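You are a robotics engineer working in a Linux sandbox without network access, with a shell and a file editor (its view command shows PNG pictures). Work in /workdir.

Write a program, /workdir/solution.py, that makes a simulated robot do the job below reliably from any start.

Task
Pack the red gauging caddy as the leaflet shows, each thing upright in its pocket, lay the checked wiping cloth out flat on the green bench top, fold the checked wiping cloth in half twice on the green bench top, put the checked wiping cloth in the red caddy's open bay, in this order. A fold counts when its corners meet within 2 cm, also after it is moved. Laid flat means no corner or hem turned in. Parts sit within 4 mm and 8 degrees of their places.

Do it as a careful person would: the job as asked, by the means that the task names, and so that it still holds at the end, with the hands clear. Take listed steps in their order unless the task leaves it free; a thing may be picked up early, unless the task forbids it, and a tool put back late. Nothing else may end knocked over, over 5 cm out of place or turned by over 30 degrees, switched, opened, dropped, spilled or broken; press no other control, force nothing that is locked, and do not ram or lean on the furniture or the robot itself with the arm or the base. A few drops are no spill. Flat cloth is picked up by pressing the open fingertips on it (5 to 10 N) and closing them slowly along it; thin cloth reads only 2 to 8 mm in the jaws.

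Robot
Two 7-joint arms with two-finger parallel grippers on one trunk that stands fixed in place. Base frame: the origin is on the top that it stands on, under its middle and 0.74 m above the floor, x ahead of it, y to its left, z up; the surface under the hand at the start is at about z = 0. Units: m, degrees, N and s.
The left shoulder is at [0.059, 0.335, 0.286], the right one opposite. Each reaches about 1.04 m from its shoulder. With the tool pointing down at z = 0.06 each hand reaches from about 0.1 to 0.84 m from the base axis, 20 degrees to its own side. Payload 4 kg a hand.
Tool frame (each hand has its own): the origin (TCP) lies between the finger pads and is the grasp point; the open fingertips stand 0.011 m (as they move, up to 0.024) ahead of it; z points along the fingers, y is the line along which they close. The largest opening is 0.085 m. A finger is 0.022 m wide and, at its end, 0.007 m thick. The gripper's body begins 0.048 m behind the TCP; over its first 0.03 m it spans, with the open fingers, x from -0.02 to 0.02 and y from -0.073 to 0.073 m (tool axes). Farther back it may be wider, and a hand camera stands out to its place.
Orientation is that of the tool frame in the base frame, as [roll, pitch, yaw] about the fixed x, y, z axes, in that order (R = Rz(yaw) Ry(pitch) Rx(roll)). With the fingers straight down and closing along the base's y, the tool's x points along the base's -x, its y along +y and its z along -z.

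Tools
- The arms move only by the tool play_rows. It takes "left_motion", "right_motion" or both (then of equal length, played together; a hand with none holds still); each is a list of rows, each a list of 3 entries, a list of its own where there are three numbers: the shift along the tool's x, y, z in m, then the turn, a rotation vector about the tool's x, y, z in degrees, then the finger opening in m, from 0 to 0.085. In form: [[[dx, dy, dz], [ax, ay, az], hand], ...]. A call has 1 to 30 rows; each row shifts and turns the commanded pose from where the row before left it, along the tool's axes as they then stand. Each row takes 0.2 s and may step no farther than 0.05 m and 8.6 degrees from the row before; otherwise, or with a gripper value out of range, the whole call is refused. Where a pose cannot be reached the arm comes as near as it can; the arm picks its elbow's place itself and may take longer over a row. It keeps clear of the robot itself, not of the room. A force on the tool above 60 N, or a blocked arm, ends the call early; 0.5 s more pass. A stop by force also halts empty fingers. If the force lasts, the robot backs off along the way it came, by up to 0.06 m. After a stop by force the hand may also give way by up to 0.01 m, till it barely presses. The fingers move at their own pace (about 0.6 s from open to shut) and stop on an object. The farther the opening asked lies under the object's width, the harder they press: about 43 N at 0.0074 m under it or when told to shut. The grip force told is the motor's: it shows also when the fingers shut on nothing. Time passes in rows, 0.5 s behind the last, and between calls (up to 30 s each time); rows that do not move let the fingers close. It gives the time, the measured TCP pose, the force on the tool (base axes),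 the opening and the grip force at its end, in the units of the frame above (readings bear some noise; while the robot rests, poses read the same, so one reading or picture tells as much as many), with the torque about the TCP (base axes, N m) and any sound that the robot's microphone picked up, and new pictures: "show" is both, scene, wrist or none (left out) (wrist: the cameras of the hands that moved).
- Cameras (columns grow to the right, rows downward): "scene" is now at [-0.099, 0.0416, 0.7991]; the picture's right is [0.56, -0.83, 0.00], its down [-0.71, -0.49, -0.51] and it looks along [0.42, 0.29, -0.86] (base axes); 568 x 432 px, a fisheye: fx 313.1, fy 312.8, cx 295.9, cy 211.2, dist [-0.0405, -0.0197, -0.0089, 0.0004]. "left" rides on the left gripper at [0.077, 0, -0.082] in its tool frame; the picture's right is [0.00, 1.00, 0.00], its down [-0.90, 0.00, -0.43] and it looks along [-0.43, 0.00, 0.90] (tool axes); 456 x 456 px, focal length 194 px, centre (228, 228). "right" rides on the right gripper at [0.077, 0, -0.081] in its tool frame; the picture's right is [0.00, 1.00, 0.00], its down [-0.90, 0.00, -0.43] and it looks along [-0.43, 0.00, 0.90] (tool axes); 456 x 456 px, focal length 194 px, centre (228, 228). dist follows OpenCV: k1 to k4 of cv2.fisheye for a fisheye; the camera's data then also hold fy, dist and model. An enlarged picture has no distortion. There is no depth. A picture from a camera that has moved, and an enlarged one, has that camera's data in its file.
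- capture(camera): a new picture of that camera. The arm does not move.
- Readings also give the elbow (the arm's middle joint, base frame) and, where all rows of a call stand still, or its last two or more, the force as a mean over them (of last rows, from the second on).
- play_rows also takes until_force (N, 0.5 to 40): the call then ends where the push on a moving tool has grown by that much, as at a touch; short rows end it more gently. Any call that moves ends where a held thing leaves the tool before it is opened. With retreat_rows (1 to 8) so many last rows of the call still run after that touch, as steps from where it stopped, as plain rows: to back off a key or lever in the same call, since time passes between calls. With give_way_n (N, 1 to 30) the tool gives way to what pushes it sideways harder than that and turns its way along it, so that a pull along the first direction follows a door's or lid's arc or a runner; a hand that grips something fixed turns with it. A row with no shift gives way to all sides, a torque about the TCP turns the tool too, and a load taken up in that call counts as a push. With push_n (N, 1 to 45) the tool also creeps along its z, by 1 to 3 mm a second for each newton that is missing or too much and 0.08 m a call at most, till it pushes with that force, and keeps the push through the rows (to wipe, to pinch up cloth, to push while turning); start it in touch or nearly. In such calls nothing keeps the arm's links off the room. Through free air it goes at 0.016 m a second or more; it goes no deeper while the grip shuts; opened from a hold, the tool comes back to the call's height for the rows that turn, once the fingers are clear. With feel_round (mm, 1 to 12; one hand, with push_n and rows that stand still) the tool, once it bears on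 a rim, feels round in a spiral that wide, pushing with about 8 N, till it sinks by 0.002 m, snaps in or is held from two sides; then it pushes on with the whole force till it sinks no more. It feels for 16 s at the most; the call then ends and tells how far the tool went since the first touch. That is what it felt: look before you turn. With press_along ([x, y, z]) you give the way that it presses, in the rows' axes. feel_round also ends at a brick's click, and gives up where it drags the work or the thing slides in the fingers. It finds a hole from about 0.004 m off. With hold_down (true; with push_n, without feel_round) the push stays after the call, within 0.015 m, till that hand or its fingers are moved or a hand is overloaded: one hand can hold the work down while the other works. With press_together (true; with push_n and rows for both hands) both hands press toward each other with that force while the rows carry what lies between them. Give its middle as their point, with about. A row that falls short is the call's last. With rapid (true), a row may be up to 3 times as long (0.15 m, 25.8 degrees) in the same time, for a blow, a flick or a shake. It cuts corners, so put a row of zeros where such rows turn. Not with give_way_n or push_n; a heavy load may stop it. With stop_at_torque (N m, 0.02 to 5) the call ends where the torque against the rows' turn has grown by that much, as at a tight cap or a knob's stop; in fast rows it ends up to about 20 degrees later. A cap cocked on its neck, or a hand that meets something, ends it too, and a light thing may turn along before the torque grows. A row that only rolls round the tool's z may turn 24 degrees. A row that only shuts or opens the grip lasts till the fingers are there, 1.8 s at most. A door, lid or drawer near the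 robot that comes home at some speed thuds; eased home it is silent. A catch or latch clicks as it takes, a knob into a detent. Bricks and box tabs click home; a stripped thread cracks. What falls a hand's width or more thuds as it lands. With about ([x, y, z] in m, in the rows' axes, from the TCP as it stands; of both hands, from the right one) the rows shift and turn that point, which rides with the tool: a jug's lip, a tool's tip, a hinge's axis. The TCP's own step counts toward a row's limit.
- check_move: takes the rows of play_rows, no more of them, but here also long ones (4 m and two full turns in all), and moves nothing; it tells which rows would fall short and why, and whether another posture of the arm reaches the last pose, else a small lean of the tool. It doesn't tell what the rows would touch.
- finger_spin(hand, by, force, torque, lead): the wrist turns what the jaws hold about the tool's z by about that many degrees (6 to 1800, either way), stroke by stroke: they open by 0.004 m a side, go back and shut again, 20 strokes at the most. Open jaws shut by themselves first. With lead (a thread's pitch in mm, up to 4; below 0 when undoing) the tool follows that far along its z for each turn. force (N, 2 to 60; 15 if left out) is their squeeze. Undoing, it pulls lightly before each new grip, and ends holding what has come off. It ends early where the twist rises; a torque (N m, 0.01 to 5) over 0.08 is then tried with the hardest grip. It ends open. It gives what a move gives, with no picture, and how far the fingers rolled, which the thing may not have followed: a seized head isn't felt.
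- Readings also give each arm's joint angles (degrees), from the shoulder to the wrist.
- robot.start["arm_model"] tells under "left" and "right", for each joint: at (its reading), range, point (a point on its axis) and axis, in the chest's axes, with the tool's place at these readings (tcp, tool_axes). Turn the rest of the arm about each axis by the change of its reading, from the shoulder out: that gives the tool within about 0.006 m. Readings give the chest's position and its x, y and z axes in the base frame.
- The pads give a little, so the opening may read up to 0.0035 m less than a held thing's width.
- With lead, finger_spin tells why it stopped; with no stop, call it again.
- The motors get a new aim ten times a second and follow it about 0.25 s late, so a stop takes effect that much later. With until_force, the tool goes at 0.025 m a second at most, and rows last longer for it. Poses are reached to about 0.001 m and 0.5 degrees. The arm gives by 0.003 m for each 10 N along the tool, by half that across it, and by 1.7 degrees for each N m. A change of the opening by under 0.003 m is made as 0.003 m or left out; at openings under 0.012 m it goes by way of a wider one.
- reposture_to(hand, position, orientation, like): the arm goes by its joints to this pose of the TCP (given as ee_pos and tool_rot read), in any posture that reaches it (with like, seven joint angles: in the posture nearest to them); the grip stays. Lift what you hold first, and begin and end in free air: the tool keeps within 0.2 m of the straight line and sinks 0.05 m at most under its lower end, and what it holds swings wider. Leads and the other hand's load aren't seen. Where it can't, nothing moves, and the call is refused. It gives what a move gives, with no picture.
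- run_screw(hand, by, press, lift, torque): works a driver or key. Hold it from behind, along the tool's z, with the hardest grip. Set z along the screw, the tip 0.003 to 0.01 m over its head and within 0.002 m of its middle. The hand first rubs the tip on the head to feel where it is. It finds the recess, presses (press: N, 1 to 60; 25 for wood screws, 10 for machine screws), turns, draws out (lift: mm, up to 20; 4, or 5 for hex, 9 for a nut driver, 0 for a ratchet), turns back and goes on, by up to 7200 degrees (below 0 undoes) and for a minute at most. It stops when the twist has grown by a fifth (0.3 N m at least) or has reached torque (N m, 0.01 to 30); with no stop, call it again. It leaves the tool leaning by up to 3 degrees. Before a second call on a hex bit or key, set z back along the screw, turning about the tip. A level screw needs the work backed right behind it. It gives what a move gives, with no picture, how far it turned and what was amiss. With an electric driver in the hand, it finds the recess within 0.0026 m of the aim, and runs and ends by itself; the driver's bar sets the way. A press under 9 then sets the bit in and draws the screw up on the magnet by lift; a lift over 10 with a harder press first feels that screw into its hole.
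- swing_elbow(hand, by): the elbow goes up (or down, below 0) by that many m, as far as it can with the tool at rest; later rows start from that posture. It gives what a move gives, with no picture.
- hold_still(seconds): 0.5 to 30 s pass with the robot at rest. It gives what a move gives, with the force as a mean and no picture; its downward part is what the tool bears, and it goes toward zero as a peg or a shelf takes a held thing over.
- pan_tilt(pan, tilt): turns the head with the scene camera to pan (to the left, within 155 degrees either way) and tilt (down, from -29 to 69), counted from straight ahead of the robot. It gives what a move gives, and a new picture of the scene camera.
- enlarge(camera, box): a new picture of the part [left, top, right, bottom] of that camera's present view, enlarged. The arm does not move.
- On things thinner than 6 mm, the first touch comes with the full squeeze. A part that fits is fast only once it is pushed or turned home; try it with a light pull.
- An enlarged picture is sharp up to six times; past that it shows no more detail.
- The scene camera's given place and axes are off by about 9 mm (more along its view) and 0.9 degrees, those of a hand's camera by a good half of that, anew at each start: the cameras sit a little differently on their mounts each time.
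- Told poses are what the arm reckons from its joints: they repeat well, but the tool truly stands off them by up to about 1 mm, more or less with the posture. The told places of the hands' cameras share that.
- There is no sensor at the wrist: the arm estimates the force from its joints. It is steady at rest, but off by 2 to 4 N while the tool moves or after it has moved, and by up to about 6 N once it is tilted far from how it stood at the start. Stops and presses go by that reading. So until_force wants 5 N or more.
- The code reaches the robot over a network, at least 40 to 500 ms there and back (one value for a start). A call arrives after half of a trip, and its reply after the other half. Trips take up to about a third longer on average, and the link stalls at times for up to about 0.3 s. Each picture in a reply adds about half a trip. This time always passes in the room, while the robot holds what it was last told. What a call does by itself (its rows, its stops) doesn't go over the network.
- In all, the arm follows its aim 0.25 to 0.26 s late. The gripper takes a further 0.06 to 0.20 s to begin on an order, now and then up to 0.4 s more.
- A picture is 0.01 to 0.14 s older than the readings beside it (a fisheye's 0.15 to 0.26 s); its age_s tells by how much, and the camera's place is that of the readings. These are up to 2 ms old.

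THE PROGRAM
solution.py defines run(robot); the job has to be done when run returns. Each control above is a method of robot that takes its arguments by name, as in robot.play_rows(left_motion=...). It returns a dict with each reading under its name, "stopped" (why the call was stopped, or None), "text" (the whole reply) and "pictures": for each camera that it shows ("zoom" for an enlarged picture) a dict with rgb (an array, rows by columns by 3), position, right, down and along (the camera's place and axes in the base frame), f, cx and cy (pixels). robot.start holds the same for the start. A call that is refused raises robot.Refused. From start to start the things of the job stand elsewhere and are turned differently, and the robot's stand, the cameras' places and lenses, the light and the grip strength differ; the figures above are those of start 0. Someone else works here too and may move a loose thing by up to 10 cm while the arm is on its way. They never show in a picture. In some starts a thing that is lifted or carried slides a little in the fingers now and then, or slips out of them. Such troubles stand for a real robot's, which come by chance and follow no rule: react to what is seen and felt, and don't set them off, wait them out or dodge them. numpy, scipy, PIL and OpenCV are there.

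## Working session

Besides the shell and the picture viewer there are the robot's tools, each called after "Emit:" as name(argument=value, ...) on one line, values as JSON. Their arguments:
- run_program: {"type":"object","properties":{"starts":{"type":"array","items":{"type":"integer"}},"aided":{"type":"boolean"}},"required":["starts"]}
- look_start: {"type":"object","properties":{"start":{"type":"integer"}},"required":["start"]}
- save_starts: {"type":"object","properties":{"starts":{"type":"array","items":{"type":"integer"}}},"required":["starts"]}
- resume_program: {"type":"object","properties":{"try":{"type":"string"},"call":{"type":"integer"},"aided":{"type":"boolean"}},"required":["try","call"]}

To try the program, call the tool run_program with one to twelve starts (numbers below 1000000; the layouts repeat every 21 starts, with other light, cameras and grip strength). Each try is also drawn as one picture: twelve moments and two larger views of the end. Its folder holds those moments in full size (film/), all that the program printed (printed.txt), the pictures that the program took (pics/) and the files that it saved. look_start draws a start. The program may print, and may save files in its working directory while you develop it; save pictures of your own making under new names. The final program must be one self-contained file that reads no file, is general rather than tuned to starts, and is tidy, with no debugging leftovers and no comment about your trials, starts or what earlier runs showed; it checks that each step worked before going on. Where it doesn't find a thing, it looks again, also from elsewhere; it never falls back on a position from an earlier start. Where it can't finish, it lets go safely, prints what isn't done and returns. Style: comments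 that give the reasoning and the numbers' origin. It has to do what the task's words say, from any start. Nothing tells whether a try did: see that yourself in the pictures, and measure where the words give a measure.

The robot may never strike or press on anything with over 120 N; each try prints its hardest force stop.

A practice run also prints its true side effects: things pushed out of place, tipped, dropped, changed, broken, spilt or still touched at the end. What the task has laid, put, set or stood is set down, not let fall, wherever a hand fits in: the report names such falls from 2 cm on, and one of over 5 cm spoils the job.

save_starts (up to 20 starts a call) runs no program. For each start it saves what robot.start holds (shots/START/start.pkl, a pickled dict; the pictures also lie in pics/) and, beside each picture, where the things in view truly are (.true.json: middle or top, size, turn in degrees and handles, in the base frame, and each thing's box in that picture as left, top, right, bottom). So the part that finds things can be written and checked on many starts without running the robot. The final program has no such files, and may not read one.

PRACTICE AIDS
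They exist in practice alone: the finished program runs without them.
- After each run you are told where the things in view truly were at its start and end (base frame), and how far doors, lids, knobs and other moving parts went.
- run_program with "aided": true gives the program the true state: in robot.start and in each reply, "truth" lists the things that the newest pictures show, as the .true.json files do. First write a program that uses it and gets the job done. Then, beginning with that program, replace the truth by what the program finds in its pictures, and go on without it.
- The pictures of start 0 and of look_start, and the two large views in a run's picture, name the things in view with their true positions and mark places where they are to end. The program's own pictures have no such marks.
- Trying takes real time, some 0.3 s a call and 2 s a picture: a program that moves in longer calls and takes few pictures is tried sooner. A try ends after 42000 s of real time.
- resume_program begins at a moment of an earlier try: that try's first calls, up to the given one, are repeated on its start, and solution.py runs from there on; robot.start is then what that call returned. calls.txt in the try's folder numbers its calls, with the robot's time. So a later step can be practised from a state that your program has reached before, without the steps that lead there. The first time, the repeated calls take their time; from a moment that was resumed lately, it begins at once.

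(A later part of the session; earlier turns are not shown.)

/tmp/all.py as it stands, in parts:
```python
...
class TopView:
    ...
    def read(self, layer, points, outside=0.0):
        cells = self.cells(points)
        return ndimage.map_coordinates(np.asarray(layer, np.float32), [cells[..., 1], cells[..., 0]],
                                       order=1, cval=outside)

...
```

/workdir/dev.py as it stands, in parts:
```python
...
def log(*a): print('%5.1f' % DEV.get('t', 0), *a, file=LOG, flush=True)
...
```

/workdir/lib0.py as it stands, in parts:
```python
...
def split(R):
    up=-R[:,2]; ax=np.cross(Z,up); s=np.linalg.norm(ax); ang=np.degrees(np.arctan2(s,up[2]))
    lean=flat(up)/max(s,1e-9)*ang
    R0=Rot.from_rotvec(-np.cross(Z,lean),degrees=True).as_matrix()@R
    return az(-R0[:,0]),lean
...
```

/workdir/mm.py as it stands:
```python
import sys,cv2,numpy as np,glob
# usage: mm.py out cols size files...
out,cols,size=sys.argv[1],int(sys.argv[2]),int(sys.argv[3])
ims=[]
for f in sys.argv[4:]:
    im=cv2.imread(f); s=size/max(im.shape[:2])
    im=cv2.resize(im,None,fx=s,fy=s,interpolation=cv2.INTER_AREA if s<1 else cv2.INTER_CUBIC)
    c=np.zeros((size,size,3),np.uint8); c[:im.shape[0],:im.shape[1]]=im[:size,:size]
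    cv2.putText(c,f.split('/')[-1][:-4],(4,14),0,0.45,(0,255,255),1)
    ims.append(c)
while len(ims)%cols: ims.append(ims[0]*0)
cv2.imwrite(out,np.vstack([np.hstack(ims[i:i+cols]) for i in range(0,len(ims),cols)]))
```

```bash
cd /workdir && cat sm.sh cl.sh; W=170 ./cl.sh 036 123 spread; ls; ls tries | tail -15
```

```text
#!/bin/bash
# sm.sh batch : one summary line per try
for r in runs/$1_*; do f=$r/log.txt; [ -f $f ] || continue
echo "$(basename $r | sed 's/.*start//') $(grep -m1 VAR $f | sed -E 's/.*VAR //; s/.left.: 0.0125, .right.: //') | pl $(grep -c ploughed $f) | w $(sed -n '/== fold_once/,$p' $f | grep -E ' pinch (left|right)' | awk '{printf "%s%s ",substr($3,1,1),$6}')| M1 $(sed -n '/== fold_once/,$p' $f | grep 'CL seen PAIRS' | head -1 | awk '{print $6,$8}') | $(grep 'SPREAD' $f | grep -E 'seen|END' | awk '{printf "%s ",$5}')| $(grep -E 'GIVEUP|Error|stowed' $f | cut -c7-80 | tr '\n' ' ')"; done
#!/bin/bash
# cl.sh batch start from-tag [regex]
sed -n "/== $3/,\$p" runs/$1_start$2/log.txt | grep -v "TRUE dip" | grep -E "${4:-.}" | sed -E 's/ +/ /g' | cut -c1-${W:-170}
 55.2 == spread
 61.3 see #46 area 0.69 mid 833,40,0 edge 287.8 byaw 45.2 edge err 1.7
 61.3 CL seen 827,98,2 636,148,14 887,-31,2 1010,-74,1 open 0.7 top 0.026
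 61.3 sheet 818,38,0 yaw 17.2 true in sheet 26,55 -142,158 45,-87 150,-164
 61.3 flaps ['reach 214 err -1.7,-0.7', 'reach 172 err -2.0,-4.1']
 67.0 #49 left 551.7,606.2,12.0 w 85.3 F [-1.1 0.3 3.1] stopped in row 1 (left hand): the force on the tool changed by as much
 71.6 slide 818,38,0 [('777,130,0', 7), ('789,101,0', 7)]
 74.2 see #54 area 0.69 mid 802,109,0 edge 286.9 byaw 45.2 edge err 0.7
 74.2 CL seen 790,166,2 593,188,10 865,45,2 993,21,1 open 0.7 top 0.026
 74.2 sheet 789,106,0 yaw 25.4 true in sheet 27,54 -142,158 42,-88 148,-165
 74.2 flaps ['reach 211 err -1.2,-1.2', 'reach 172 err -1.3,-4.7']
 80.2 #57 left 571.9,625.4,25.5 w 32.1 F [-1. -0.2 2.7] stopped in row 1 (left hand): the force on the tool changed by as much
 82.8 pinch left 846,38,0 w 2.4
 94.9 #65 left 582.8,497.0,25.8 w 12.4 F [-1.4 -0.7 2.9] stopped in row 1 (left hand): the force on the tool changed by as much
 98.1 CL smoothed 769,-58,0 786,152,2 653,209,7 701,-102,15 979,-7,1 open 0.82 top 0.026
 98.1 CL turned 786,152,2 653,209,7 701,-102,15 979,-7,1 open 0.82 top 0.026
101.5 see #70 area 0.81 mid 782,75,0 edge 287.0 byaw 45.2 edge err 0.7
101.5 CL seen 786,152,2 653,209,7 701,-102,15 979,-7,1 open 0.82 top 0.026
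101.5 sheet 778,91,0 yaw 20.6 true in sheet 28,55 -76,154 -140,-153 153,-162
101.5 flaps ['reach 170 err -2.8,-5.0', 'reach 74 err -5.9,-6.4']
108.0 #73 left 537.9,463.3,26.1 w 11.6 F [-0.5 -1.1 1.4] stopped in row 1 (left hand): the force on the tool changed by as much
111.2 CL smoothed 713,-51,0 783,148,2 653,202,4 680,-108,11 977,-8,1 open 0.82 top 0.026
115.6 #78 left 450.3,535.6,25.9 w 11.6 F [-0.9 -0.6 0.6] stopped in row 1 (left hand): the force on the tool changed by as much
118.8 CL smoothed 701,62,0 783,148,2 675,185,2 680,-111,8 977,-8,1 open 0.85 top 0.026
123.1 #83 left 360.9,606.6,26.0 w 11.9 F [-1.1 -1.6 2.8] stopped in row 1 (left hand): the force on the tool changed by as much
126.3 CL smoothed 689,175,0 782,148,2 583,182,13 680,-111,7 978,-8,1 open 0.9 top 0.026
126.3 CL ploughed 44.5,30.4,11.5 782,148,2 583,182,13 680,-111,7 978,-8,1 open 0.9 top 0.026
129.8 see #88 area 0.90 mid 766,70,0 edge 287.0 byaw 45.2 edge err 0.7
129.8 CL seen 782,148,2 583,182,13 680,-111,7 978,-8,1 open 0.9 top 0.026
129.8 sheet 770,86,0 yaw 21.0 true in sheet 34,54 -140,157 -155,-152 161,-162
129.8 flaps ['reach 167 err -2.5,-5.4']
138.0 CL brushed 873,283,1 583,185,13 680,-111,7 978,-8,1 open 0.99 top 0.013
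141.8 see #94 area 0.98 mid 773,83,0 edge 287.0 byaw 45.2 edge err 0.6
141.8 CL seen 873,283,1 583,185,13 680,-111,7 978,-8,1 open 0.99 top 0.013
141.8 sheet 772,87,0 yaw 20.4 true in sheet 163,149 -143,157 -155,-153 160,-161
141.8 flaps []
147.3 #97 left 327.7,549.3,24.2 w 40.0 F [-1.6 0.4 2.8] stopped in row 1 (left hand): the force on the tool changed by as much
149.6 slide 620,157,0 [('597,167,0', 0)]
152.4 see #102 area 0.99 mid 754,92,0 edge 287.0 byaw 45.2 edge err 0.6
152.4 CL seen 857,291,1 561,193,13 663,-105,8 960,1,1 open 1.0 top 0.013
152.4 == fold_once
152.4 sheet 756,94,0 yaw 18.6 true in sheet 159,155 -153,156 -151,-158 164,-153
152.4 fills True 0.7,4.1,5.9,7.5 beyond 4.6
157.2 #105 left 458.1,670.5,12.2 w 85.3 F [-1.1 -0.4 2.8] stopped in row 1 (left hand): the force on the tool changed by as much
159.7 slide 797,150,0 [('819,180,0', 0)]
161.9 see #110 area 0.97 mid 773,116,0 edge 287.0 byaw 45.2 edge err 0.7
161.9 CL seen 877,318,-7 581,221,13 681,-76,8 979,25,1 open 1.0 top 0.013
161.9 sheet 773,121,0 yaw 19.2 true in sheet 162,152 -149,157 -152,-155 162,-158
161.9 fills True 0.1,0.5,3.9,2.2 beyond 3.5
170.1 #116 left 526.5,757.3,25.0 w 38.3 F [-0.4 -0.2 1.3] stopped in row 1 (left hand): the force on the tool changed by as much
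181.7 pinch left 914,165,0 w 5.7
181.7 CL pinched left #119 tip 916,165,4 892,306,0 589,226,12 687,-75,8 979,49,1 open 0.95 top 0.016
181.7 hem left sides [1 1] pinch - true middle -15.4,-1.7 hem len 310 [-36. 51. 5. 85. 8. 27. -33.]
190.2 SHORT right 1.0,3.7,7.0 [72.9, 76.0, 16.3, 34.3, -18.5, 32.1, 2.2]
191.7 #125 right 395.0,498.2,26.2 w 37.5 F [ 1.4 -1.7 -1.7] stopped in row 1 (right hand): the force on the tool changed by as muc
198.5 pinch right 645,78,0 w 2.7
198.5 CL pinched right #128 tip 649,78,8 888,305,0 590,206,12 675,-62,6 977,46,1 open 0.91 top 0.019
198.5 hem right sides [1 1] pinch - true middle 7.5,0.1 hem len 316 [ 73. 77. 16. 34. -18. 31. 2.]
202.7 CL both PAIRS 2-1 -10,-42 3-0 -3,-39 len 304 957,0,15 660,-37,7 655,-80,1 960,-39,17 open 0.13 top 0.169
202.7 SHORT2 right -0.1,-0.2,-10.9 [ 65. 58. 14. 53. -17. 27. 6.] None
209.1 CL both PAIRS 2-1 -35,-40 3-0 1,-2 len 300 951,21,1 669,1,1 640,-43,7 952,19,3 open 0.5 top 0.031
209.1 NEAR right caddy 10
210.6 CL both PAIRS 2-1 -35,-40 3-0 1,-3 len 300 951,21,1 669,1,1 640,-43,7 952,18,3 open 0.52 top 0.018
213.1 CL both PAIRS 2-1 -35,-40 3-0 1,-3 len 300 951,21,1 669,1,1 640,-43,7 952,18,3 open 0.52 top 0.018
216.5 CL both PAIRS 2-1 -35,-40 3-0 1,-3 len 300 951,21,1 669,1,1 640,-43,7 952,18,3 open 0.52 top 0.018
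226.2 see #137 area 0.51 mid 777,61,0 edge 287.0 byaw 45.2 edge err 0.7
226.2 CL seen PAIRS 2-1 -35,-40 3-0 1,-3 len 300 951,21,1 669,1,1 640,-43,7 952,18,3 open 0.52 top 0.018
226.2 == fold_again
226.2 rect 779,59,0 yaw 10.8 true in rect 162,-70 -119,-36 -155,-74 163,-73
226.2 fills True 0.4,0.5,6.2,9.5 beyond 5.1
232.3 #140 left 508.2,592.6,12.8 w 85.3 F [-1.4 0.5 2.6] stopped in row 1 (left hand): the force on the tool changed by as much
238.5 slide 779,59,0 [('759,100,0', 79), ('734,150,0', 79)]
240.7 see #145 area 0.48 mid 734,138,0 edge 287.0 byaw 45.2 edge err 0.5
240.7 CL seen PAIRS 2-1 -34,-41 3-0 2,-3 len 297 809,307,-5 773,29,1 812,-7,7 812,308,2 open 0.51 top 0.017
240.7 rect 735,146,0 yaw 88.6 true in rect 162,-70 -116,-41 -151,-81 164,-73
240.7 fills True 0.3,0.1,6.6,2.4 beyond 4.7
250.2 overhang 766,290,2 w 2.7 True F [-2.3 0.9 0.9] tip 766,290,2
250.2 CL gripped PAIRS 2-1 -34,-41 3-0 1,-2 len 298 809,308,1 773,29,1 812,-7,7 811,309,5 open 0.51 top 0.017
265.4 see #155 area 0.26 mid 733,68,0 edge 287.0 byaw 45.2 edge err 0.5
265.4 CL seen SPREAD 56 (01 51 02 10 03 7 12 53 13 56 23 13) 803,-12,4 773,29,1 811,-8,2 803,-18,1 open 0.26 top 0.028
265.4 == stow
265.4 rect 733,68,0 yaw 88.0 true in rect -78,-72 -38,-41 -73,-81 -84,-73
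265.4 fills True 8.0,1.7,9.1,4.3 beyond 3.1
270.3 #158 left 471.2,566.6,15.2 w 85.3 F [-0.1 0.2 3.4] stopped in row 1 (left hand): the force on the tool changed by as much
276.7 slide 733,68,0 [('709,181,0', 90), ('709,231,0', 90)]
279.7 see #163 area 0.22 mid 705,219,0 edge 287.0 byaw 45.2 edge err 0.5
279.7 CL seen SPREAD 56 (01 50 02 7 03 9 12 53 13 56 23 9) 786,303,3 748,270,1 785,308,-2 793,303,-2 open 0.27 top 0.028
279.7 rect 705,233,0 yaw 178.6 true in rect -79,-72 -42,-38 -78,-77 -86,-72
279.7 fills True 6.4,1.3,0.6,0.1 beyond 1.9
289.0 overhang 724,290,4 w 4.3 True F [-2.8 2.1 1.7] tip 725,290,5
289.0 CL gripped SPREAD 54 (01 49 02 8 03 10 12 52 13 54 23 8) 786,303,7 749,271,1 785,308,1 792,304,-1 open 0.27 top 0.028
308.9 stowed True
308.9 CL END SPREAD 60 (01 55 02 3 03 9 12 55 13 60 23 9) 532,70,5 499,109,26 532,69,8 542,71,7 open 0.27 top 0.035
315.3 untwist left [-35. 22. 41. 74. -14. 89. 13.] > [-61. 19. 0. 73. 0. 88. 0.] True
315.3 TODO [] real 1786.8586313724518
cl.sh
col.py
cv.py
dev.py
devc.py
e1.py
e10.py
e11.py
e12.py
e13.py
e14.py
e15.py
e16.py
e17.py
e18.py
e19.py
e2.py
e3.py
e4.py
e5.py
e6.py
e7.py
e8.py
e9.py
fake.py
fake2.py
ik.py
kin.py
lg.sh
lib0.py
lib1.py
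lib2.py
lib3.py
lib4.py
lib5.py
lib6.py
meas.py
mk.py
mk2.py
mm.py
mn.py
mont.py
off.py
pf.py
pics
pl.sh
plan.py
prof.py
runs
shots
sm.sh
solution.py
spyl.py
src
src_029
src_030
src_034
start0
t1.py
t10.py
t11.py
t12.py
t13.py
t14.py
t15.py
t16.py
t17.py
t18.py
t19.py
t2.py
t20.py
t21.py
t22.py
t23.py
t24.py
t25.py
t26.py
t27.py
t28.py
t29.py
t3.py
t4.py
t5.py
t6.py
t7.py
t8.py
t9.py
vt.py
x1.py
x2.py
x3.pyls: cannot access 'tries': No such file or directory
```

```bash
cd /workdir && for s in 126 124 119; do echo "#### $s"; W=150 ./cl.sh 036 $s spread 'CL (seen|turned|smoothed|brushed|pinched|both)|slide|hem ' | awk '/PAIRS/{n++} n<3'; done
```

```text
#### 126
 66.0 CL seen 826,120,2 635,167,14 887,-10,2 1011,-51,1 open 0.69 top 0.026
 75.1 slide 822,59,0 [('807,61,0', 7), ('792,98,0', 7)]
 77.8 CL seen 796,153,4 598,175,8 866,33,2 993,5,1 open 0.69 top 0.024
102.5 CL smoothed 792,-64,0 795,151,3 655,201,3 730,-104,16 996,2,1 open 0.81 top 0.025
102.5 CL turned 795,151,3 655,201,3 730,-104,16 996,2,1 open 0.81 top 0.025
106.0 CL seen 795,151,3 655,201,2 730,-105,16 996,2,1 open 0.81 top 0.025
117.0 CL smoothed 736,-56,0 794,149,3 655,197,3 704,-110,11 996,1,1 open 0.82 top 0.025
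125.2 CL smoothed 719,56,0 777,142,2 668,174,2 693,-120,7 981,4,1 open 0.84 top 0.025
133.2 CL smoothed 704,170,0 776,143,3 575,168,12 693,-122,7 981,4,1 open 0.9 top 0.025
136.7 CL seen 776,143,3 573,168,9 693,-122,7 981,4,1 open 0.9 top 0.025
145.4 CL brushed 857,281,3 574,168,9 693,-122,7 981,3,1 open 0.98 top 0.014
149.1 CL seen 857,281,3 574,168,9 693,-122,7 981,3,1 open 0.98 top 0.014
157.9 slide 615,140,0 [('592,148,0', 0)]
161.0 CL seen 844,287,3 556,176,18 675,-115,7 964,6,1 open 0.99 top 0.018
169.6 slide 789,147,0 [('812,188,0', -2)]
171.9 CL seen 873,320,-12 578,223,9 687,-73,7 980,37,1 open 1.0 top 0.01
187.9 CL pinched left #116 tip 915,172,4 890,309,3 588,228,10 699,-69,7 981,74,1 open 0.92 top 0.018
187.9 hem left sides [1 1] pinch - true middle -14.3,-0.3 hem len 303 [-36. 51. 6. 85. 8. 27. -34.]
202.1 CL pinched right #125 tip 650,80,6 885,308,3 587,206,9 678,-56,6 977,57,1 open 0.89 top 0.022
202.1 hem right sides [1 1] pinch - true middle 2.9,-1.4 hem len 316 [ 71. 77. 12. 36. -16. 29. 6.]
206.8 CL both PAIRS 2-1 -16,-44 3-0 -3,-34 len 302 959,-3,17 665,-39,10 656,-85,7 960,-37,25 open 0.14 top 0.172
213.0 CL both PAIRS 2-1 -35,-41 3-0 1,-7 len 300 952,28,1 670,6,1 641,-40,5 954,22,4 open 0.51 top 0.032
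#### 124
 73.5 CL seen 800,136,2 602,136,14 890,25,2 1021,16,1 open 0.69 top 0.026
 85.5 slide 806,76,0 [('777,128,0', -13), ('789,99,0', -13)]
 88.4 CL seen 795,163,2 601,204,9 859,35,2 986,0,1 open 0.7 top 0.026
121.4 CL smoothed 754,-58,0 790,149,2 660,222,8 691,-91,14 962,-35,1 open 0.8 top 0.026
121.4 CL turned 790,149,2 660,222,8 691,-91,14 962,-35,1 open 0.8 top 0.026
125.7 CL seen 790,149,2 660,222,8 689,-92,14 962,-35,1 open 0.8 top 0.026
138.3 CL smoothed 698,-44,0 782,139,2 659,211,4 632,-95,2 948,-49,1 open 0.82 top 0.026
147.5 CL smoothed 696,68,0 777,138,2 585,211,1 629,-100,1 943,-49,1 open 0.9 top 0.025
156.7 CL smoothed 695,181,0 776,140,2 583,210,1 629,-100,1 942,-48,1 open 0.91 top 0.026
160.4 CL seen 776,140,2 583,210,1 629,-100,1 942,-48,1 open 0.91 top 0.026
170.3 CL brushed 887,256,1 583,210,1 629,-100,1 942,-48,1 open 0.99 top 0.009
174.4 CL seen 887,256,1 583,210,1 629,-100,1 942,-48,1 open 0.99 top 0.009
184.4 slide 616,172,0 [('596,186,0', 0)]
187.7 CL seen 875,265,1 563,225,1 612,-88,1 923,-38,1 open 1.0 top 0.009
197.5 slide 809,97,0 [('854,103,0', 0)]
200.4 CL seen 916,274,1 606,227,1 656,-82,1 969,-32,1 open 1.0 top 0.009
213.9 CL pinched left #115 tip 931,116,4 935,257,1 622,231,1 675,-81,1 981,6,1 open 0.93 top 0.024
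213.9 hem left sides [1 1] pinch - true middle -14.4,-2.2 hem len 310 [-24. 54. 21. 82. -21. 30. -3.]
241.3 CL pinched right #124 tip 658,74,8 929,257,1 617,212,1 661,-66,1 976,-3,1 open 0.89 top 0.024
241.3 hem right sides [1 1] pinch - true middle 7.8,-2.5 hem len 316 [ 77. 80. 25. 31. -15. 33. -16.]
246.2 CL both PAIRS 2-1 -12,-49 3-0 -25,-26 len 297 950,4,17 653,-54,7 652,-105,11 932,-27,18 open 0.16 top 0.172
252.9 CL both PAIRS 2-1 -22,-23 3-0 -0,-5 len 309 948,29,1 653,-13,1 635,-40,2 949,24,3 open 0.51 top 0.034
#### 119
 55.8 CL seen 819,143,2 624,168,14 894,21,2 1022,-6,1 open 0.69 top 0.026
 64.9 slide 819,82,0 [('777,129,0', -2), ('789,99,0', -2)]
 67.6 CL seen 792,164,2 596,193,11 864,40,2 992,13,1 open 0.7 top 0.026
 91.1 CL smoothed 763,-59,0 786,146,2 650,214,7 699,-98,9 964,-30,1 open 0.8 top 0.026
 91.1 CL turned 786,146,2 650,214,7 699,-98,9 964,-30,1 open 0.8 top 0.026
 94.7 CL seen 786,146,2 651,214,8 700,-99,9 964,-30,1 open 0.8 top 0.026
105.0 CL smoothed 712,-49,0 780,139,2 652,205,6 647,-100,2 957,-37,1 open 0.82 top 0.026
113.1 CL smoothed 691,59,0 780,139,2 583,197,1 650,-107,1 957,-35,1 open 0.9 top 0.026
121.2 CL smoothed 673,168,0 779,141,2 581,197,1 650,-107,1 957,-35,1 open 0.9 top 0.026
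125.0 CL seen 779,141,2 581,197,1 650,-107,1 957,-35,1 open 0.9 top 0.026
132.8 CL brushed 882,263,1 581,197,1 650,-107,1 957,-35,1 open 0.99 top 0.013
136.4 CL seen 882,263,1 581,197,1 650,-107,1 957,-35,1 open 0.99 top 0.013
143.8 slide 623,164,0 [('601,177,0', 0)]
146.7 CL seen 868,274,1 560,211,1 631,-97,1 938,-26,1 open 1.0 top 0.012
153.9 slide 809,117,0 [('846,135,0', 0)]
156.5 CL seen 901,293,1 595,226,1 665,-78,1 972,-9,1 open 1.0 top 0.012
171.5 CL pinched left #115 tip 927,138,5 919,277,1 610,231,1 685,-74,1 984,35,2 open 0.92 top 0.024
171.5 hem left sides [1 1] pinch - true middle -13.4,-1.5 hem len 310 [-28. 53. 17. 83. -14. 29. -10.]
184.7 CL pinched right #124 tip 655,77,8 915,277,1 605,212,1 673,-61,1 981,28,2 open 0.88 top 0.025
184.7 hem right sides [1 1] pinch - true middle 5.5,-3.1 hem len 314 [ 75. 79. 19. 31. -11. 33. -12.]
188.5 CL both PAIRS 2-1 -3,-41 3-0 -1,-20 len 306 953,-11,15 652,-59,7 657,-100,7 956,-31,30 open 0.13 top 0.173
194.6 CL both PAIRS 2-1 2,-13 3-0 6,6 len 316 947,29,1 637,-26,1 641,-39,2 951,36,3 open 0.5 top 0.033
```

```bash
cd /workdir && W=170 ./cl.sh 036 125 spread 'CL |slide|hem |overhang|rect|fills'; cat t27.py
```

```text
274.1 CL seen 789,102,2 599,153,14 848,-28,2 971,-73,1 open 0.69 top 0.026
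283.0 slide 782,42,0 [('805,66,0', 8), ('790,103,0', 8)]
285.6 CL seen 795,155,5 596,175,8 867,38,2 993,9,1 open 0.68 top 0.024
310.5 CL smoothed 740,-83,0 785,136,2 587,181,1 673,-122,10 973,-30,1 open 0.89 top 0.025
310.5 CL turned 785,136,2 587,181,1 673,-122,10 973,-30,1 open 0.89 top 0.025
314.1 CL seen 785,136,2 587,181,1 673,-122,10 973,-30,1 open 0.89 top 0.025
322.1 CL brushed 883,264,2 588,183,1 674,-121,10 973,-30,1 open 0.98 top 0.011
325.7 CL seen 883,264,2 588,183,1 674,-121,10 973,-30,1 open 0.98 top 0.011
333.3 slide 626,149,0 [('604,161,0', 0)]
336.1 CL seen 870,270,1 567,192,1 656,-115,10 956,-24,1 open 0.99 top 0.01
336.1 fills True 8.3,4.0,0.4,2.8 beyond 2.0
343.8 slide 795,141,0 [('816,177,0', 0)]
346.0 CL seen 891,304,2 588,226,1 674,-80,10 975,8,1 open 1.0 top 0.011
346.0 fills True 0.6,7.1,0.3,1.9 beyond 1.4
356.0 CL pinched left #247 tip 923,150,4 907,291,1 600,231,1 689,-75,9 981,46,1 open 0.92 top 0.016
356.0 hem left sides [1 1] pinch - true middle -14.0,-2.2 hem len 308 [-31. 52. 13. 84. -7. 28. -18.]
373.7 CL pinched right #256 tip 654,82,7 906,291,1 599,214,1 670,-52,6 976,44,1 open 0.86 top 0.018
373.7 hem right sides [1 1] pinch - true middle 6.7,-0.3 hem len 318 [ 74. 78. 15. 33. -11. 31. -6.]
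378.6 CL both PAIRS 2-1 -5,-23 3-0 -3,-24 len 312 951,-4,12 646,-63,13 645,-86,11 952,-28,15 open 0.12 top 0.169
384.6 CL both PAIRS 2-1 -3,-10 3-0 2,-5 len 316 948,27,1 639,-33,1 639,-43,12 950,23,3 open 0.51 top 0.034
386.1 CL both PAIRS 2-1 -4,-11 3-0 1,-5 len 317 948,26,1 639,-33,1 638,-44,10 950,21,3 open 0.52 top 0.017
391.2 CL both PAIRS 2-1 -4,-11 3-0 1,-5 len 317 948,26,1 639,-33,1 638,-44,10 950,21,3 open 0.52 top 0.017
395.4 CL both PAIRS 2-1 -4,-11 3-0 1,-5 len 316 948,26,1 640,-33,1 639,-45,10 950,21,3 open 0.53 top 0.017
404.4 CL seen PAIRS 2-1 -4,-11 3-0 1,-5 len 316 948,26,1 640,-33,1 639,-45,10 950,21,3 open 0.53 top 0.017
404.4 rect 778,61,0 yaw 10.1 true in rect 161,-64 -153,-68 -156,-79 162,-69
404.4 fills True 1.2,0.4,1.2,11.5 beyond 7.0
416.6 slide 778,61,0 [('760,99,0', 80), ('735,149,0', 80)]
418.8 CL seen PAIRS 2-1 -4,-10 3-0 1,-6 len 312 804,303,0 806,-6,1 816,-10,10 810,305,3 open 0.52 top 0.017
418.8 rect 737,145,0 yaw 89.7 true in rect 159,-66 -150,-69 -154,-79 160,-72
418.8 fills True 0.1,0.6,1.5,2.3 beyond 6.5
428.6 overhang 766,289,2 w 2.9 True F [ 2. -1. -0.1] tip 765,289,2
428.6 CL gripped PAIRS 2-1 -4,-10 3-0 1,-5 len 312 805,304,3 806,-6,1 816,-10,10 810,305,9 open 0.52 top 0.017
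443.4 CL seen SPREAD 12 (01 7 02 12 03 8 12 12 13 8 23 6) 807,-6,8 807,-6,1 817,-12,3 811,-12,5 open 0.27 top 0.027
443.4 rect 738,67,0 yaw 88.9 true in rect -72,-70 -72,-70 -78,-80 -78,-74
443.4 fills True 9.0,0.6,4.1,0.2 beyond 4.4
454.6 slide 738,67,0 [('710,180,0', 89), ('709,230,0', 89)]
457.6 CL seen SPREAD 17 (01 15 02 13 03 10 12 11 13 17 23 9) 780,305,8 785,293,1 791,302,2 786,310,2 open 0.28 top 0.027
457.6 rect 709,227,0 yaw 178.9 true in rect -70,-79 -75,-67 -81,-76 -76,-84
457.6 fills True 5.6,0.5,0.2,0.6 beyond 3.3
467.0 overhang 728,289,4 w 4.5 True F [ 1.7 -1.4 -2.6] tip 729,289,4
467.0 CL gripped SPREAD 16 (01 15 02 14 03 11 12 11 13 16 23 9) 780,305,11 785,294,1 791,303,3 786,310,3 open 0.28 top 0.027
487.2 CL END SPREAD 28 (01 24 02 15 03 10 12 16 13 28 23 13) 522,65,5 530,87,10 535,72,7 530,59,7 open 0.29 top 0.034
import re,glob,numpy as np,sys
np.set_printoptions(precision=0,suppress=True,linewidth=200)
def cs(l): return np.array([[int(k) for k in m] for m in re.findall(r'(-?\d+),(-?\d+),(-?\d+)',l)[-4:]])
rows=[]
for run in sorted(sum((glob.glob('runs/%s_*'%b) for b in sys.argv[1:]),[])):
    try: L=open(run+'/log.txt').read()
    except: continue
    if 'CL turned' not in L: continue
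    L=L[L.index('== spread'):]; L=L[:L.index('\n',L.index('CL turned'))].split('\n'); S=[cs(l) for l in L if 'CL seen' in l]; T=cs(L[-1])
    rows.append((S[-1][1][2],run[9:].replace('start',''),' '.join('%s>z%d'%((b[1]-a[1])[:2],b[1][2]) for a,b in zip(S,S[1:])),'d13 %.0f d12 %.0f'%(np.linalg.norm(S[-1][1]-S[-1][3]),np.linalg.norm(S[-1][1]-S[-1][2])),'OK' if T[1][2]<2 else 'STRIP'))
for r in sorted(rows): print(*r)
```

```bash
cd /workdir && cat t28.py; grep -h MID_SHIFT src_029/*.py src_030/*.py src_034/*.py | grep '^MID'; python t28.py 033 034 035 036; ls runs/036_start125 runs/036_start125/film
```

```text
# corner stack in packet axes: a = along long hems, outward (away from 2nd spine), b = outward from 1st spine
import re,glob,numpy as np,sys,itertools
np.set_printoptions(precision=1,suppress=True,linewidth=200)
def cs(l): return np.array([[int(k) for k in m] for m in re.findall(r'(-?\d+),(-?\d+),(-?\d+)',l)[-4:]],float)
S={'F2':[],'edge':[],'bay':[]}
for run in sorted(sum((glob.glob('runs/%s_*'%b) for b in sys.argv[1:]),[])):
    try: L=open(run+'/log.txt').read()
    except: continue
    if 'CL END' not in L: continue
    ls=[l for l in L.split('\n') if 'CL seen SPREAD' in l or 'CL END' in l]
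    if len(ls)<3: continue
    for tag,l,ax in (('F2',ls[0],[[0,-1],[1,0]]),('edge',ls[-2],[[1,0],[0,1]]),('bay',ls[-1],[[1,0],[0,-1]])):
        c=cs(l); c-=c.mean(0); c[:,:2]=c[:,:2]@np.array(ax).T
        if np.ptp(c,axis=0).max()<25: S[tag].append(c)
for t,c in S.items():
    c=np.array(c); print(t,len(c)); 
    for k in range(4): print('  ',k,c[:,k].mean(0),'sd',c[:,k].std(0))
    D=np.linalg.norm(c[:,:,None]-c[:,None],axis=3); print('  pairs',{'%d%d'%p:'%.1f+-%.1f'%(D[:,p[0],p[1]].mean(),D[:,p[0],p[1]].std()) for p in itertools.combinations(range(4),2)},'max',np.sort(D.max((1,2))).round())
MID_SHIFT = {"left": -0.002, "right": -0.002}
MID_SHIFT = {"left": -0.002, "right": -0.002}
MID_SHIFT = {"left": -0.002, "right": -0.002}
F2 20
   0 [-0.6 -3.5  3.4] sd [2.  1.9 1.1]
   1 [-5.9 -1.9 -2.9] sd [2.5 3.1 0.5]
   2 [ 1.4  6.  -0.7] sd [2.7 1.5 1. ]
   3 [ 5.1 -0.6  0.2] sd [1.9 2.1 0.5]
  pairs {'01': '10.0+-3.1', '02': '11.7+-2.6', '03': '7.5+-1.5', '12': '11.2+-4.6', '13': '12.2+-4.9', '23': '8.6+-3.3'} max [10. 10. 11. 12. 13. 13. 13. 13. 14. 14. 14. 15. 15. 16. 16. 16. 16. 17. 17. 30.]
edge 20
   0 [-1.7 -2.3  4.1] sd [2.4 2.6 1.1]
   1 [-5.4 -2.7 -3.1] sd [2.8 3.8 0.6]
   2 [ 2.5  4.9 -1.2] sd [2.8 2.2 1. ]
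   3 [4.7 0.2 0.3] sd [2.2 2.8 0.7]
  pairs {'01': '10.8+-3.4', '02': '11.7+-2.7', '03': '8.2+-1.7', '12': '11.4+-4.7', '13': '12.8+-4.7', '23': '7.8+-3.4'} max [ 9. 10. 12. 12. 13. 13. 14. 14. 14. 14. 15. 15. 15. 15. 15. 16. 16. 16. 17. 31.]
bay 18
   0 [-3.2  0.4 -3.1] sd [2.3 1.9 1. ]
   1 [-3.8 -7.5  4.2] sd [2.4 2.1 1.7]
   2 [2.  4.2 0.3] sd [2.3 2.  2. ]
   3 [ 5.   2.9 -1.5] sd [2.2 2.  0.9]
  pairs {'01': '12.0+-3.5', '02': '9.1+-3.3', '03': '8.8+-1.5', '12': '14.2+-1.6', '13': '15.7+-3.3', '23': '6.6+-3.1'} max [12. 13. 14. 14. 15. 15. 15. 15. 16. 16. 17. 17. 18. 18. 19. 20. 20. 23.]
runs/036_start125:
calls.txt
data.jsonl
film
film.png
log.txt
p005_scene.png
p006_scene.png
p007_sceneZ.png
p008_sceneZ.png
p009_sceneZ.png
p010_sceneZ.png
p012_right.png
p013_rightZ.png
p014_rightZ.png
p015_rightZ.png
p016_rightZ.png
p018_right.png
p019_rightZ.png
p021_right.png
p022_rightZ.png
p025_left.png
p026_leftZ.png
p027_leftZ.png
p028_leftZ.png
p029_leftZ.png
p031_left.png
p032_leftZ.png
p034_left.png
p035_leftZ.png
p038_scene.png
p039_sceneZ.png
p040_sceneZ.png
p044_left.png
p045_leftZ.png
p052_left.png
p053_leftZ.png
p058_left.png
p059_leftZ.png
p062_left.png
p063_leftZ.png
p070_left.png
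p071_leftZ.png
p076_left.png
p077_leftZ.png
p080_left.png
p081_leftZ.png
p088_left.png
p089_leftZ.png
p095_left.png
p096_leftZ.png
p099_left.png
p100_leftZ.png
p107_left.png
p108_leftZ.png
p113_left.png
p114_leftZ.png
p117_left.png
p118_leftZ.png
p125_left.png
p126_leftZ.png
p131_left.png
p132_leftZ.png
p135_left.png
p136_leftZ.png
p143_left.png
p144_leftZ.png
p149_left.png
p150_leftZ.png
p153_left.png
p154_leftZ.png
p161_left.png
p162_leftZ.png
p167_left.png
p168_leftZ.png
p171_left.png
p172_leftZ.png
p179_left.png
p180_leftZ.png
p185_left.png
p186_leftZ.png
p188_left.png
p189_leftZ.png
p191_left.png
p192_leftZ.png
p199_left.png
p200_leftZ.png
p215_left.png
p216_leftZ.png
p221_left.png
p222_leftZ.png
p229_left.png
p230_leftZ.png
p237_left.png
p238_leftZ.png
p240_left.png
p241_leftZ.png
p246_left.png
p247_leftZ.png
p249_right.png
p250_rightZ.png
p255_right.png
p256_rightZ.png
p264_left.png
p265_leftZ.png
p272_left.png
p273_leftZ.png
p282_left.png
p283_leftZ.png
p290_left.png
p291_leftZ.png
p301_left.png
p302_leftZ.png
pics
printed.txt
solution.py

runs/036_start125/film:
00_0s.png
01_17s.png
02_39s.png
03_70s.png
04_96s.png
05_124s.png
06_165s.png
07_213s.png
08_268s.png
09_336s.png
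10_401s.png
11_494s.png
```

```bash
cd /workdir && cat > t30.py <<'E'
# per try: corner offsets (a,b) relative to the mean at F2, edge, bay
import re,glob,numpy as np,sys
np.set_printoptions(precision=0,suppress=True,linewidth=200)
def cs(l): return np.array([[int(k) for k in m] for m in re.findall(r'(-?\d+),(-?\d+),(-?\d+)',l)[-4:]],float)
R=[]
for run in sorted(sum((glob.glob('runs/%s_*'%b) for b in sys.argv[1:]),[])):
    try: L=open(run+'/log.txt').read()
    except: continue
    if 'CL END' not in L: continue
    ls=[l for l in L.split('\n') if 'CL seen SPREAD' in l or 'CL END' in l]
    if len(ls)<3: continue
    out=[];cc=[]
    for l,ax in ((ls[0],[[0,-1],[1,0]]),(ls[-2],[[1,0],[0,1]]),(ls[-1],[[1,0],[0,-1]])):
        c=cs(l); z=c[:,2].copy(); c-=c.mean(0); c[:,:2]=c[:,:2]@np.array(ax).T; cc.append(c)
        D=np.linalg.norm(c[:,None]-c[None],axis=2).max()
        out.append('b%s'%' '.join('%3.0f'%k for k in c[:,1])+' z%s'%' '.join('%2.0f'%k for k in z)+' =%2.0f'%D)
    if D<32: print(run[6:].replace('start',''),len(ls),' | '.join(out)); R.append(cc)
R=np.array(R); np.set_printoptions(precision=1)
for n,d in (('edge-F2',R[:,1]-R[:,0]),('bay-edge',R[:,2]-R[:,1])): print(n,'a',d[:,:,0].mean(0),d[:,:,0].std(0),'b',d[:,:,1].mean(0),d[:,:,1].std(0))
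np.save('/tmp/R.npy',R)
E
python t30.py 030 031 032 033 034 035 036
```

```text
30_101 3 b -8   2   4   2 z 9  1  4  5 =14 | b -7   0   4   2 z 9 -1  1  3 =15 | b -4  -4   4   4 z 5 12  8  7 =14
30_102 3 b -4  -2   6  -1 z 6  1  4  5 =10 | b -4  -1   5  -1 z 7  0  4  5 =11 | b  1  -8   5   2 z 5 12  7  7 =15
30_88 3 b -3   1   7  -5 z 6  1  3  4 =14 | b -3   1   7  -5 z 6  1  3  5 =15 | b -2  -4   6  -2 z 5 11  7  7 =13
30_96 3 b -2  -0   4  -0 z 7  1  4  4 =15 | b -1  -1   2   0 z 7  0  2  3 =14 | b  2  -6   2   2 z 5 11  8  7 =17
30_97 3 b -4   0   4  -0 z 6  1  3  4 =12 | b -2  -1   3   0 z 6  0  2  3 =11 | b  1  -7   3   3 z 5 10  8  7 =14
30_98 3 b -2  -2   3   1 z 9  1  3  4 =10 | b -2  -2   2   0 z 9  1  3  4 =10 | b  0  -6   4   2 z 5 11  8  7 =13
30_99 3 b  1  -1   2  -2 z 7  1  3  4 =11 | b  1  -1   1  -2 z 7  0  3  4 =12 | b  4  -5   1  -1 z 5 11  7  5 =11
35_103 3 b -6  -0   6  -0 z 8  1  4  6 =14 | b -4   0   6  -2 z 7  0  3  5 =13 | b -0  -6   4   2 z 5 11  6  5 =13
35_104 3 b -5   2   8  -5 z 7  1  4  4 =17 | b -5   1   8  -5 z 8  1  4  4 =16 | b -2  -4   8  -2 z 5 11  7  7 =14
35_105 3 b -4  -2   7  -0 z 9  1  3  4 =13 | b -3  -2   6  -0 z10  1  3  4 =12 | b  0  -9   5   4 z 5 12  8  7 =16
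35_106 3 b -6   1   7  -2 z 6  1  4  4 =13 | b -6   1   7  -2 z 6  0  3  5 =14 | b -3  -5   6   1 z 5 10  7  6 =14
35_107 3 b -3  -2   4   2 z 7  1  3  3 =17 | b -3  -3   3   2 z 7  0  2  4 =15 | b -0  -7   3   5 z 5 12  8  7 =20
35_110 3 b -5  -0   5   1 z 6  1  3  3 =16 | b -5   0   5   0 z 7  0  2  3 =16 | b -0  -6   4   2 z 5 13  8  7 =18
35_111 3 b -2  -2   3   0 z 8  1  1  3 =10 | b -2  -0   4  -0 z 8 -1 -2  3 =13 | b  0  -6   2   2 z 5 14 17  7 =15
35_112 3 b -1  -3   4  -1 z 7  1  4  5 =10 | b -0  -4   4   0 z 6  0  2  4 =10 | b  3 -10   2   4 z 5 10  8  7 =15
35_113 3 b -2  -2   6  -0 z 6  1  4  4 =11 | b -2  -3   5  -1 z 7  0  3  4 =12 | b  2  -8   4   2 z 5 12  7  6 =15
35_114 3 b -4  -0   6  -1 z 7  1  4  4 =15 | b -3  -2   4   0 z 8 -1  1  2 =14 | b  0  -8   4   4 z 5 12  8  7 =18
36_115 3 b -2  -3   4   1 z 7  1  3  4 =15 | b -1  -4   4   2 z 7 -1  2  3 =15 | b  2 -10   4   5 z 5 13  8  7 =20
36_116 3 b -5   0   5   0 z 8  1  3  5 =13 | b -3  -1   4   1 z 8 -1  0  3 =14 | b  0  -6   3   2 z 5 13  7  6 =12
36_117 3 b -4  -2   6  -0 z 9  1  1  4 =16 | b  0  -6   2   4 z 7  0 -1  2 =15 | b  2 -10   1   6 z 5 12 15  7 =17
36_118 3 b -4  -1   7  -1 z 6  1  4  4 =14 | b -4  -1   7  -1 z 7  1  4  4 =14 | b  1  -7   5   2 z 5 11  8  7 =16
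36_119 3 b -0  -1   5  -3 z 4  1  3  1 =16 | b -0  -1   5  -3 z 5  0  0  1 =15 | b  3  -9   4   3 z 5 20  8  7 =23
36_120 3 b -3  -1   7  -3 z 6  1  4  4 =12 | b  2  -4   2   0 z 5  0  2  3 = 9 | b  4 -12   0   6 z 5 11  8  8 =19
36_121 3 b -6  -0   9  -2 z 8  1  4  5 =16 | b -6   1   9  -3 z 8  1  4  5 =16 | b -2  -6   8   2 z 5 11  7  6 =15
36_122 3 b -4  -2   8  -2 z 8  1  4  5 =14 | b -4  -2   8  -2 z 7  1  4  5 =15 | b -2  -7   8   2 z 5 13  6  5 =17
36_125 3 b -4  -4   6   0 z 8  1  3  5 =13 | b  2 -10  -0   8 z 8  1  2  2 =17 | b  6 -16  -1  12 z 5 10  7  7 =28
edge-F2 a [-1.   0.4  1.  -0.3] [0.7 0.8 0.7 0.8] b [ 1.1 -0.7 -1.   0.7] [1.6 1.7 1.7 1.7]
bay-edge a [-1.6  1.5  0.   0.1] [0.8 0.8 0.7 0.6] b [ 3.2 -5.7 -0.7  3.1] [0.8 1.1 0.6 1.2]
```

```bash
cd /workdir && python mm.py /tmp/a.png 3 520 runs/036_start125/p283_leftZ.png runs/036_start125/p291_leftZ.png runs/036_start125/p302_leftZ.png $(ls runs/036_start117/p*leftZ.png | tail -3)
```

```text
(no output)
```

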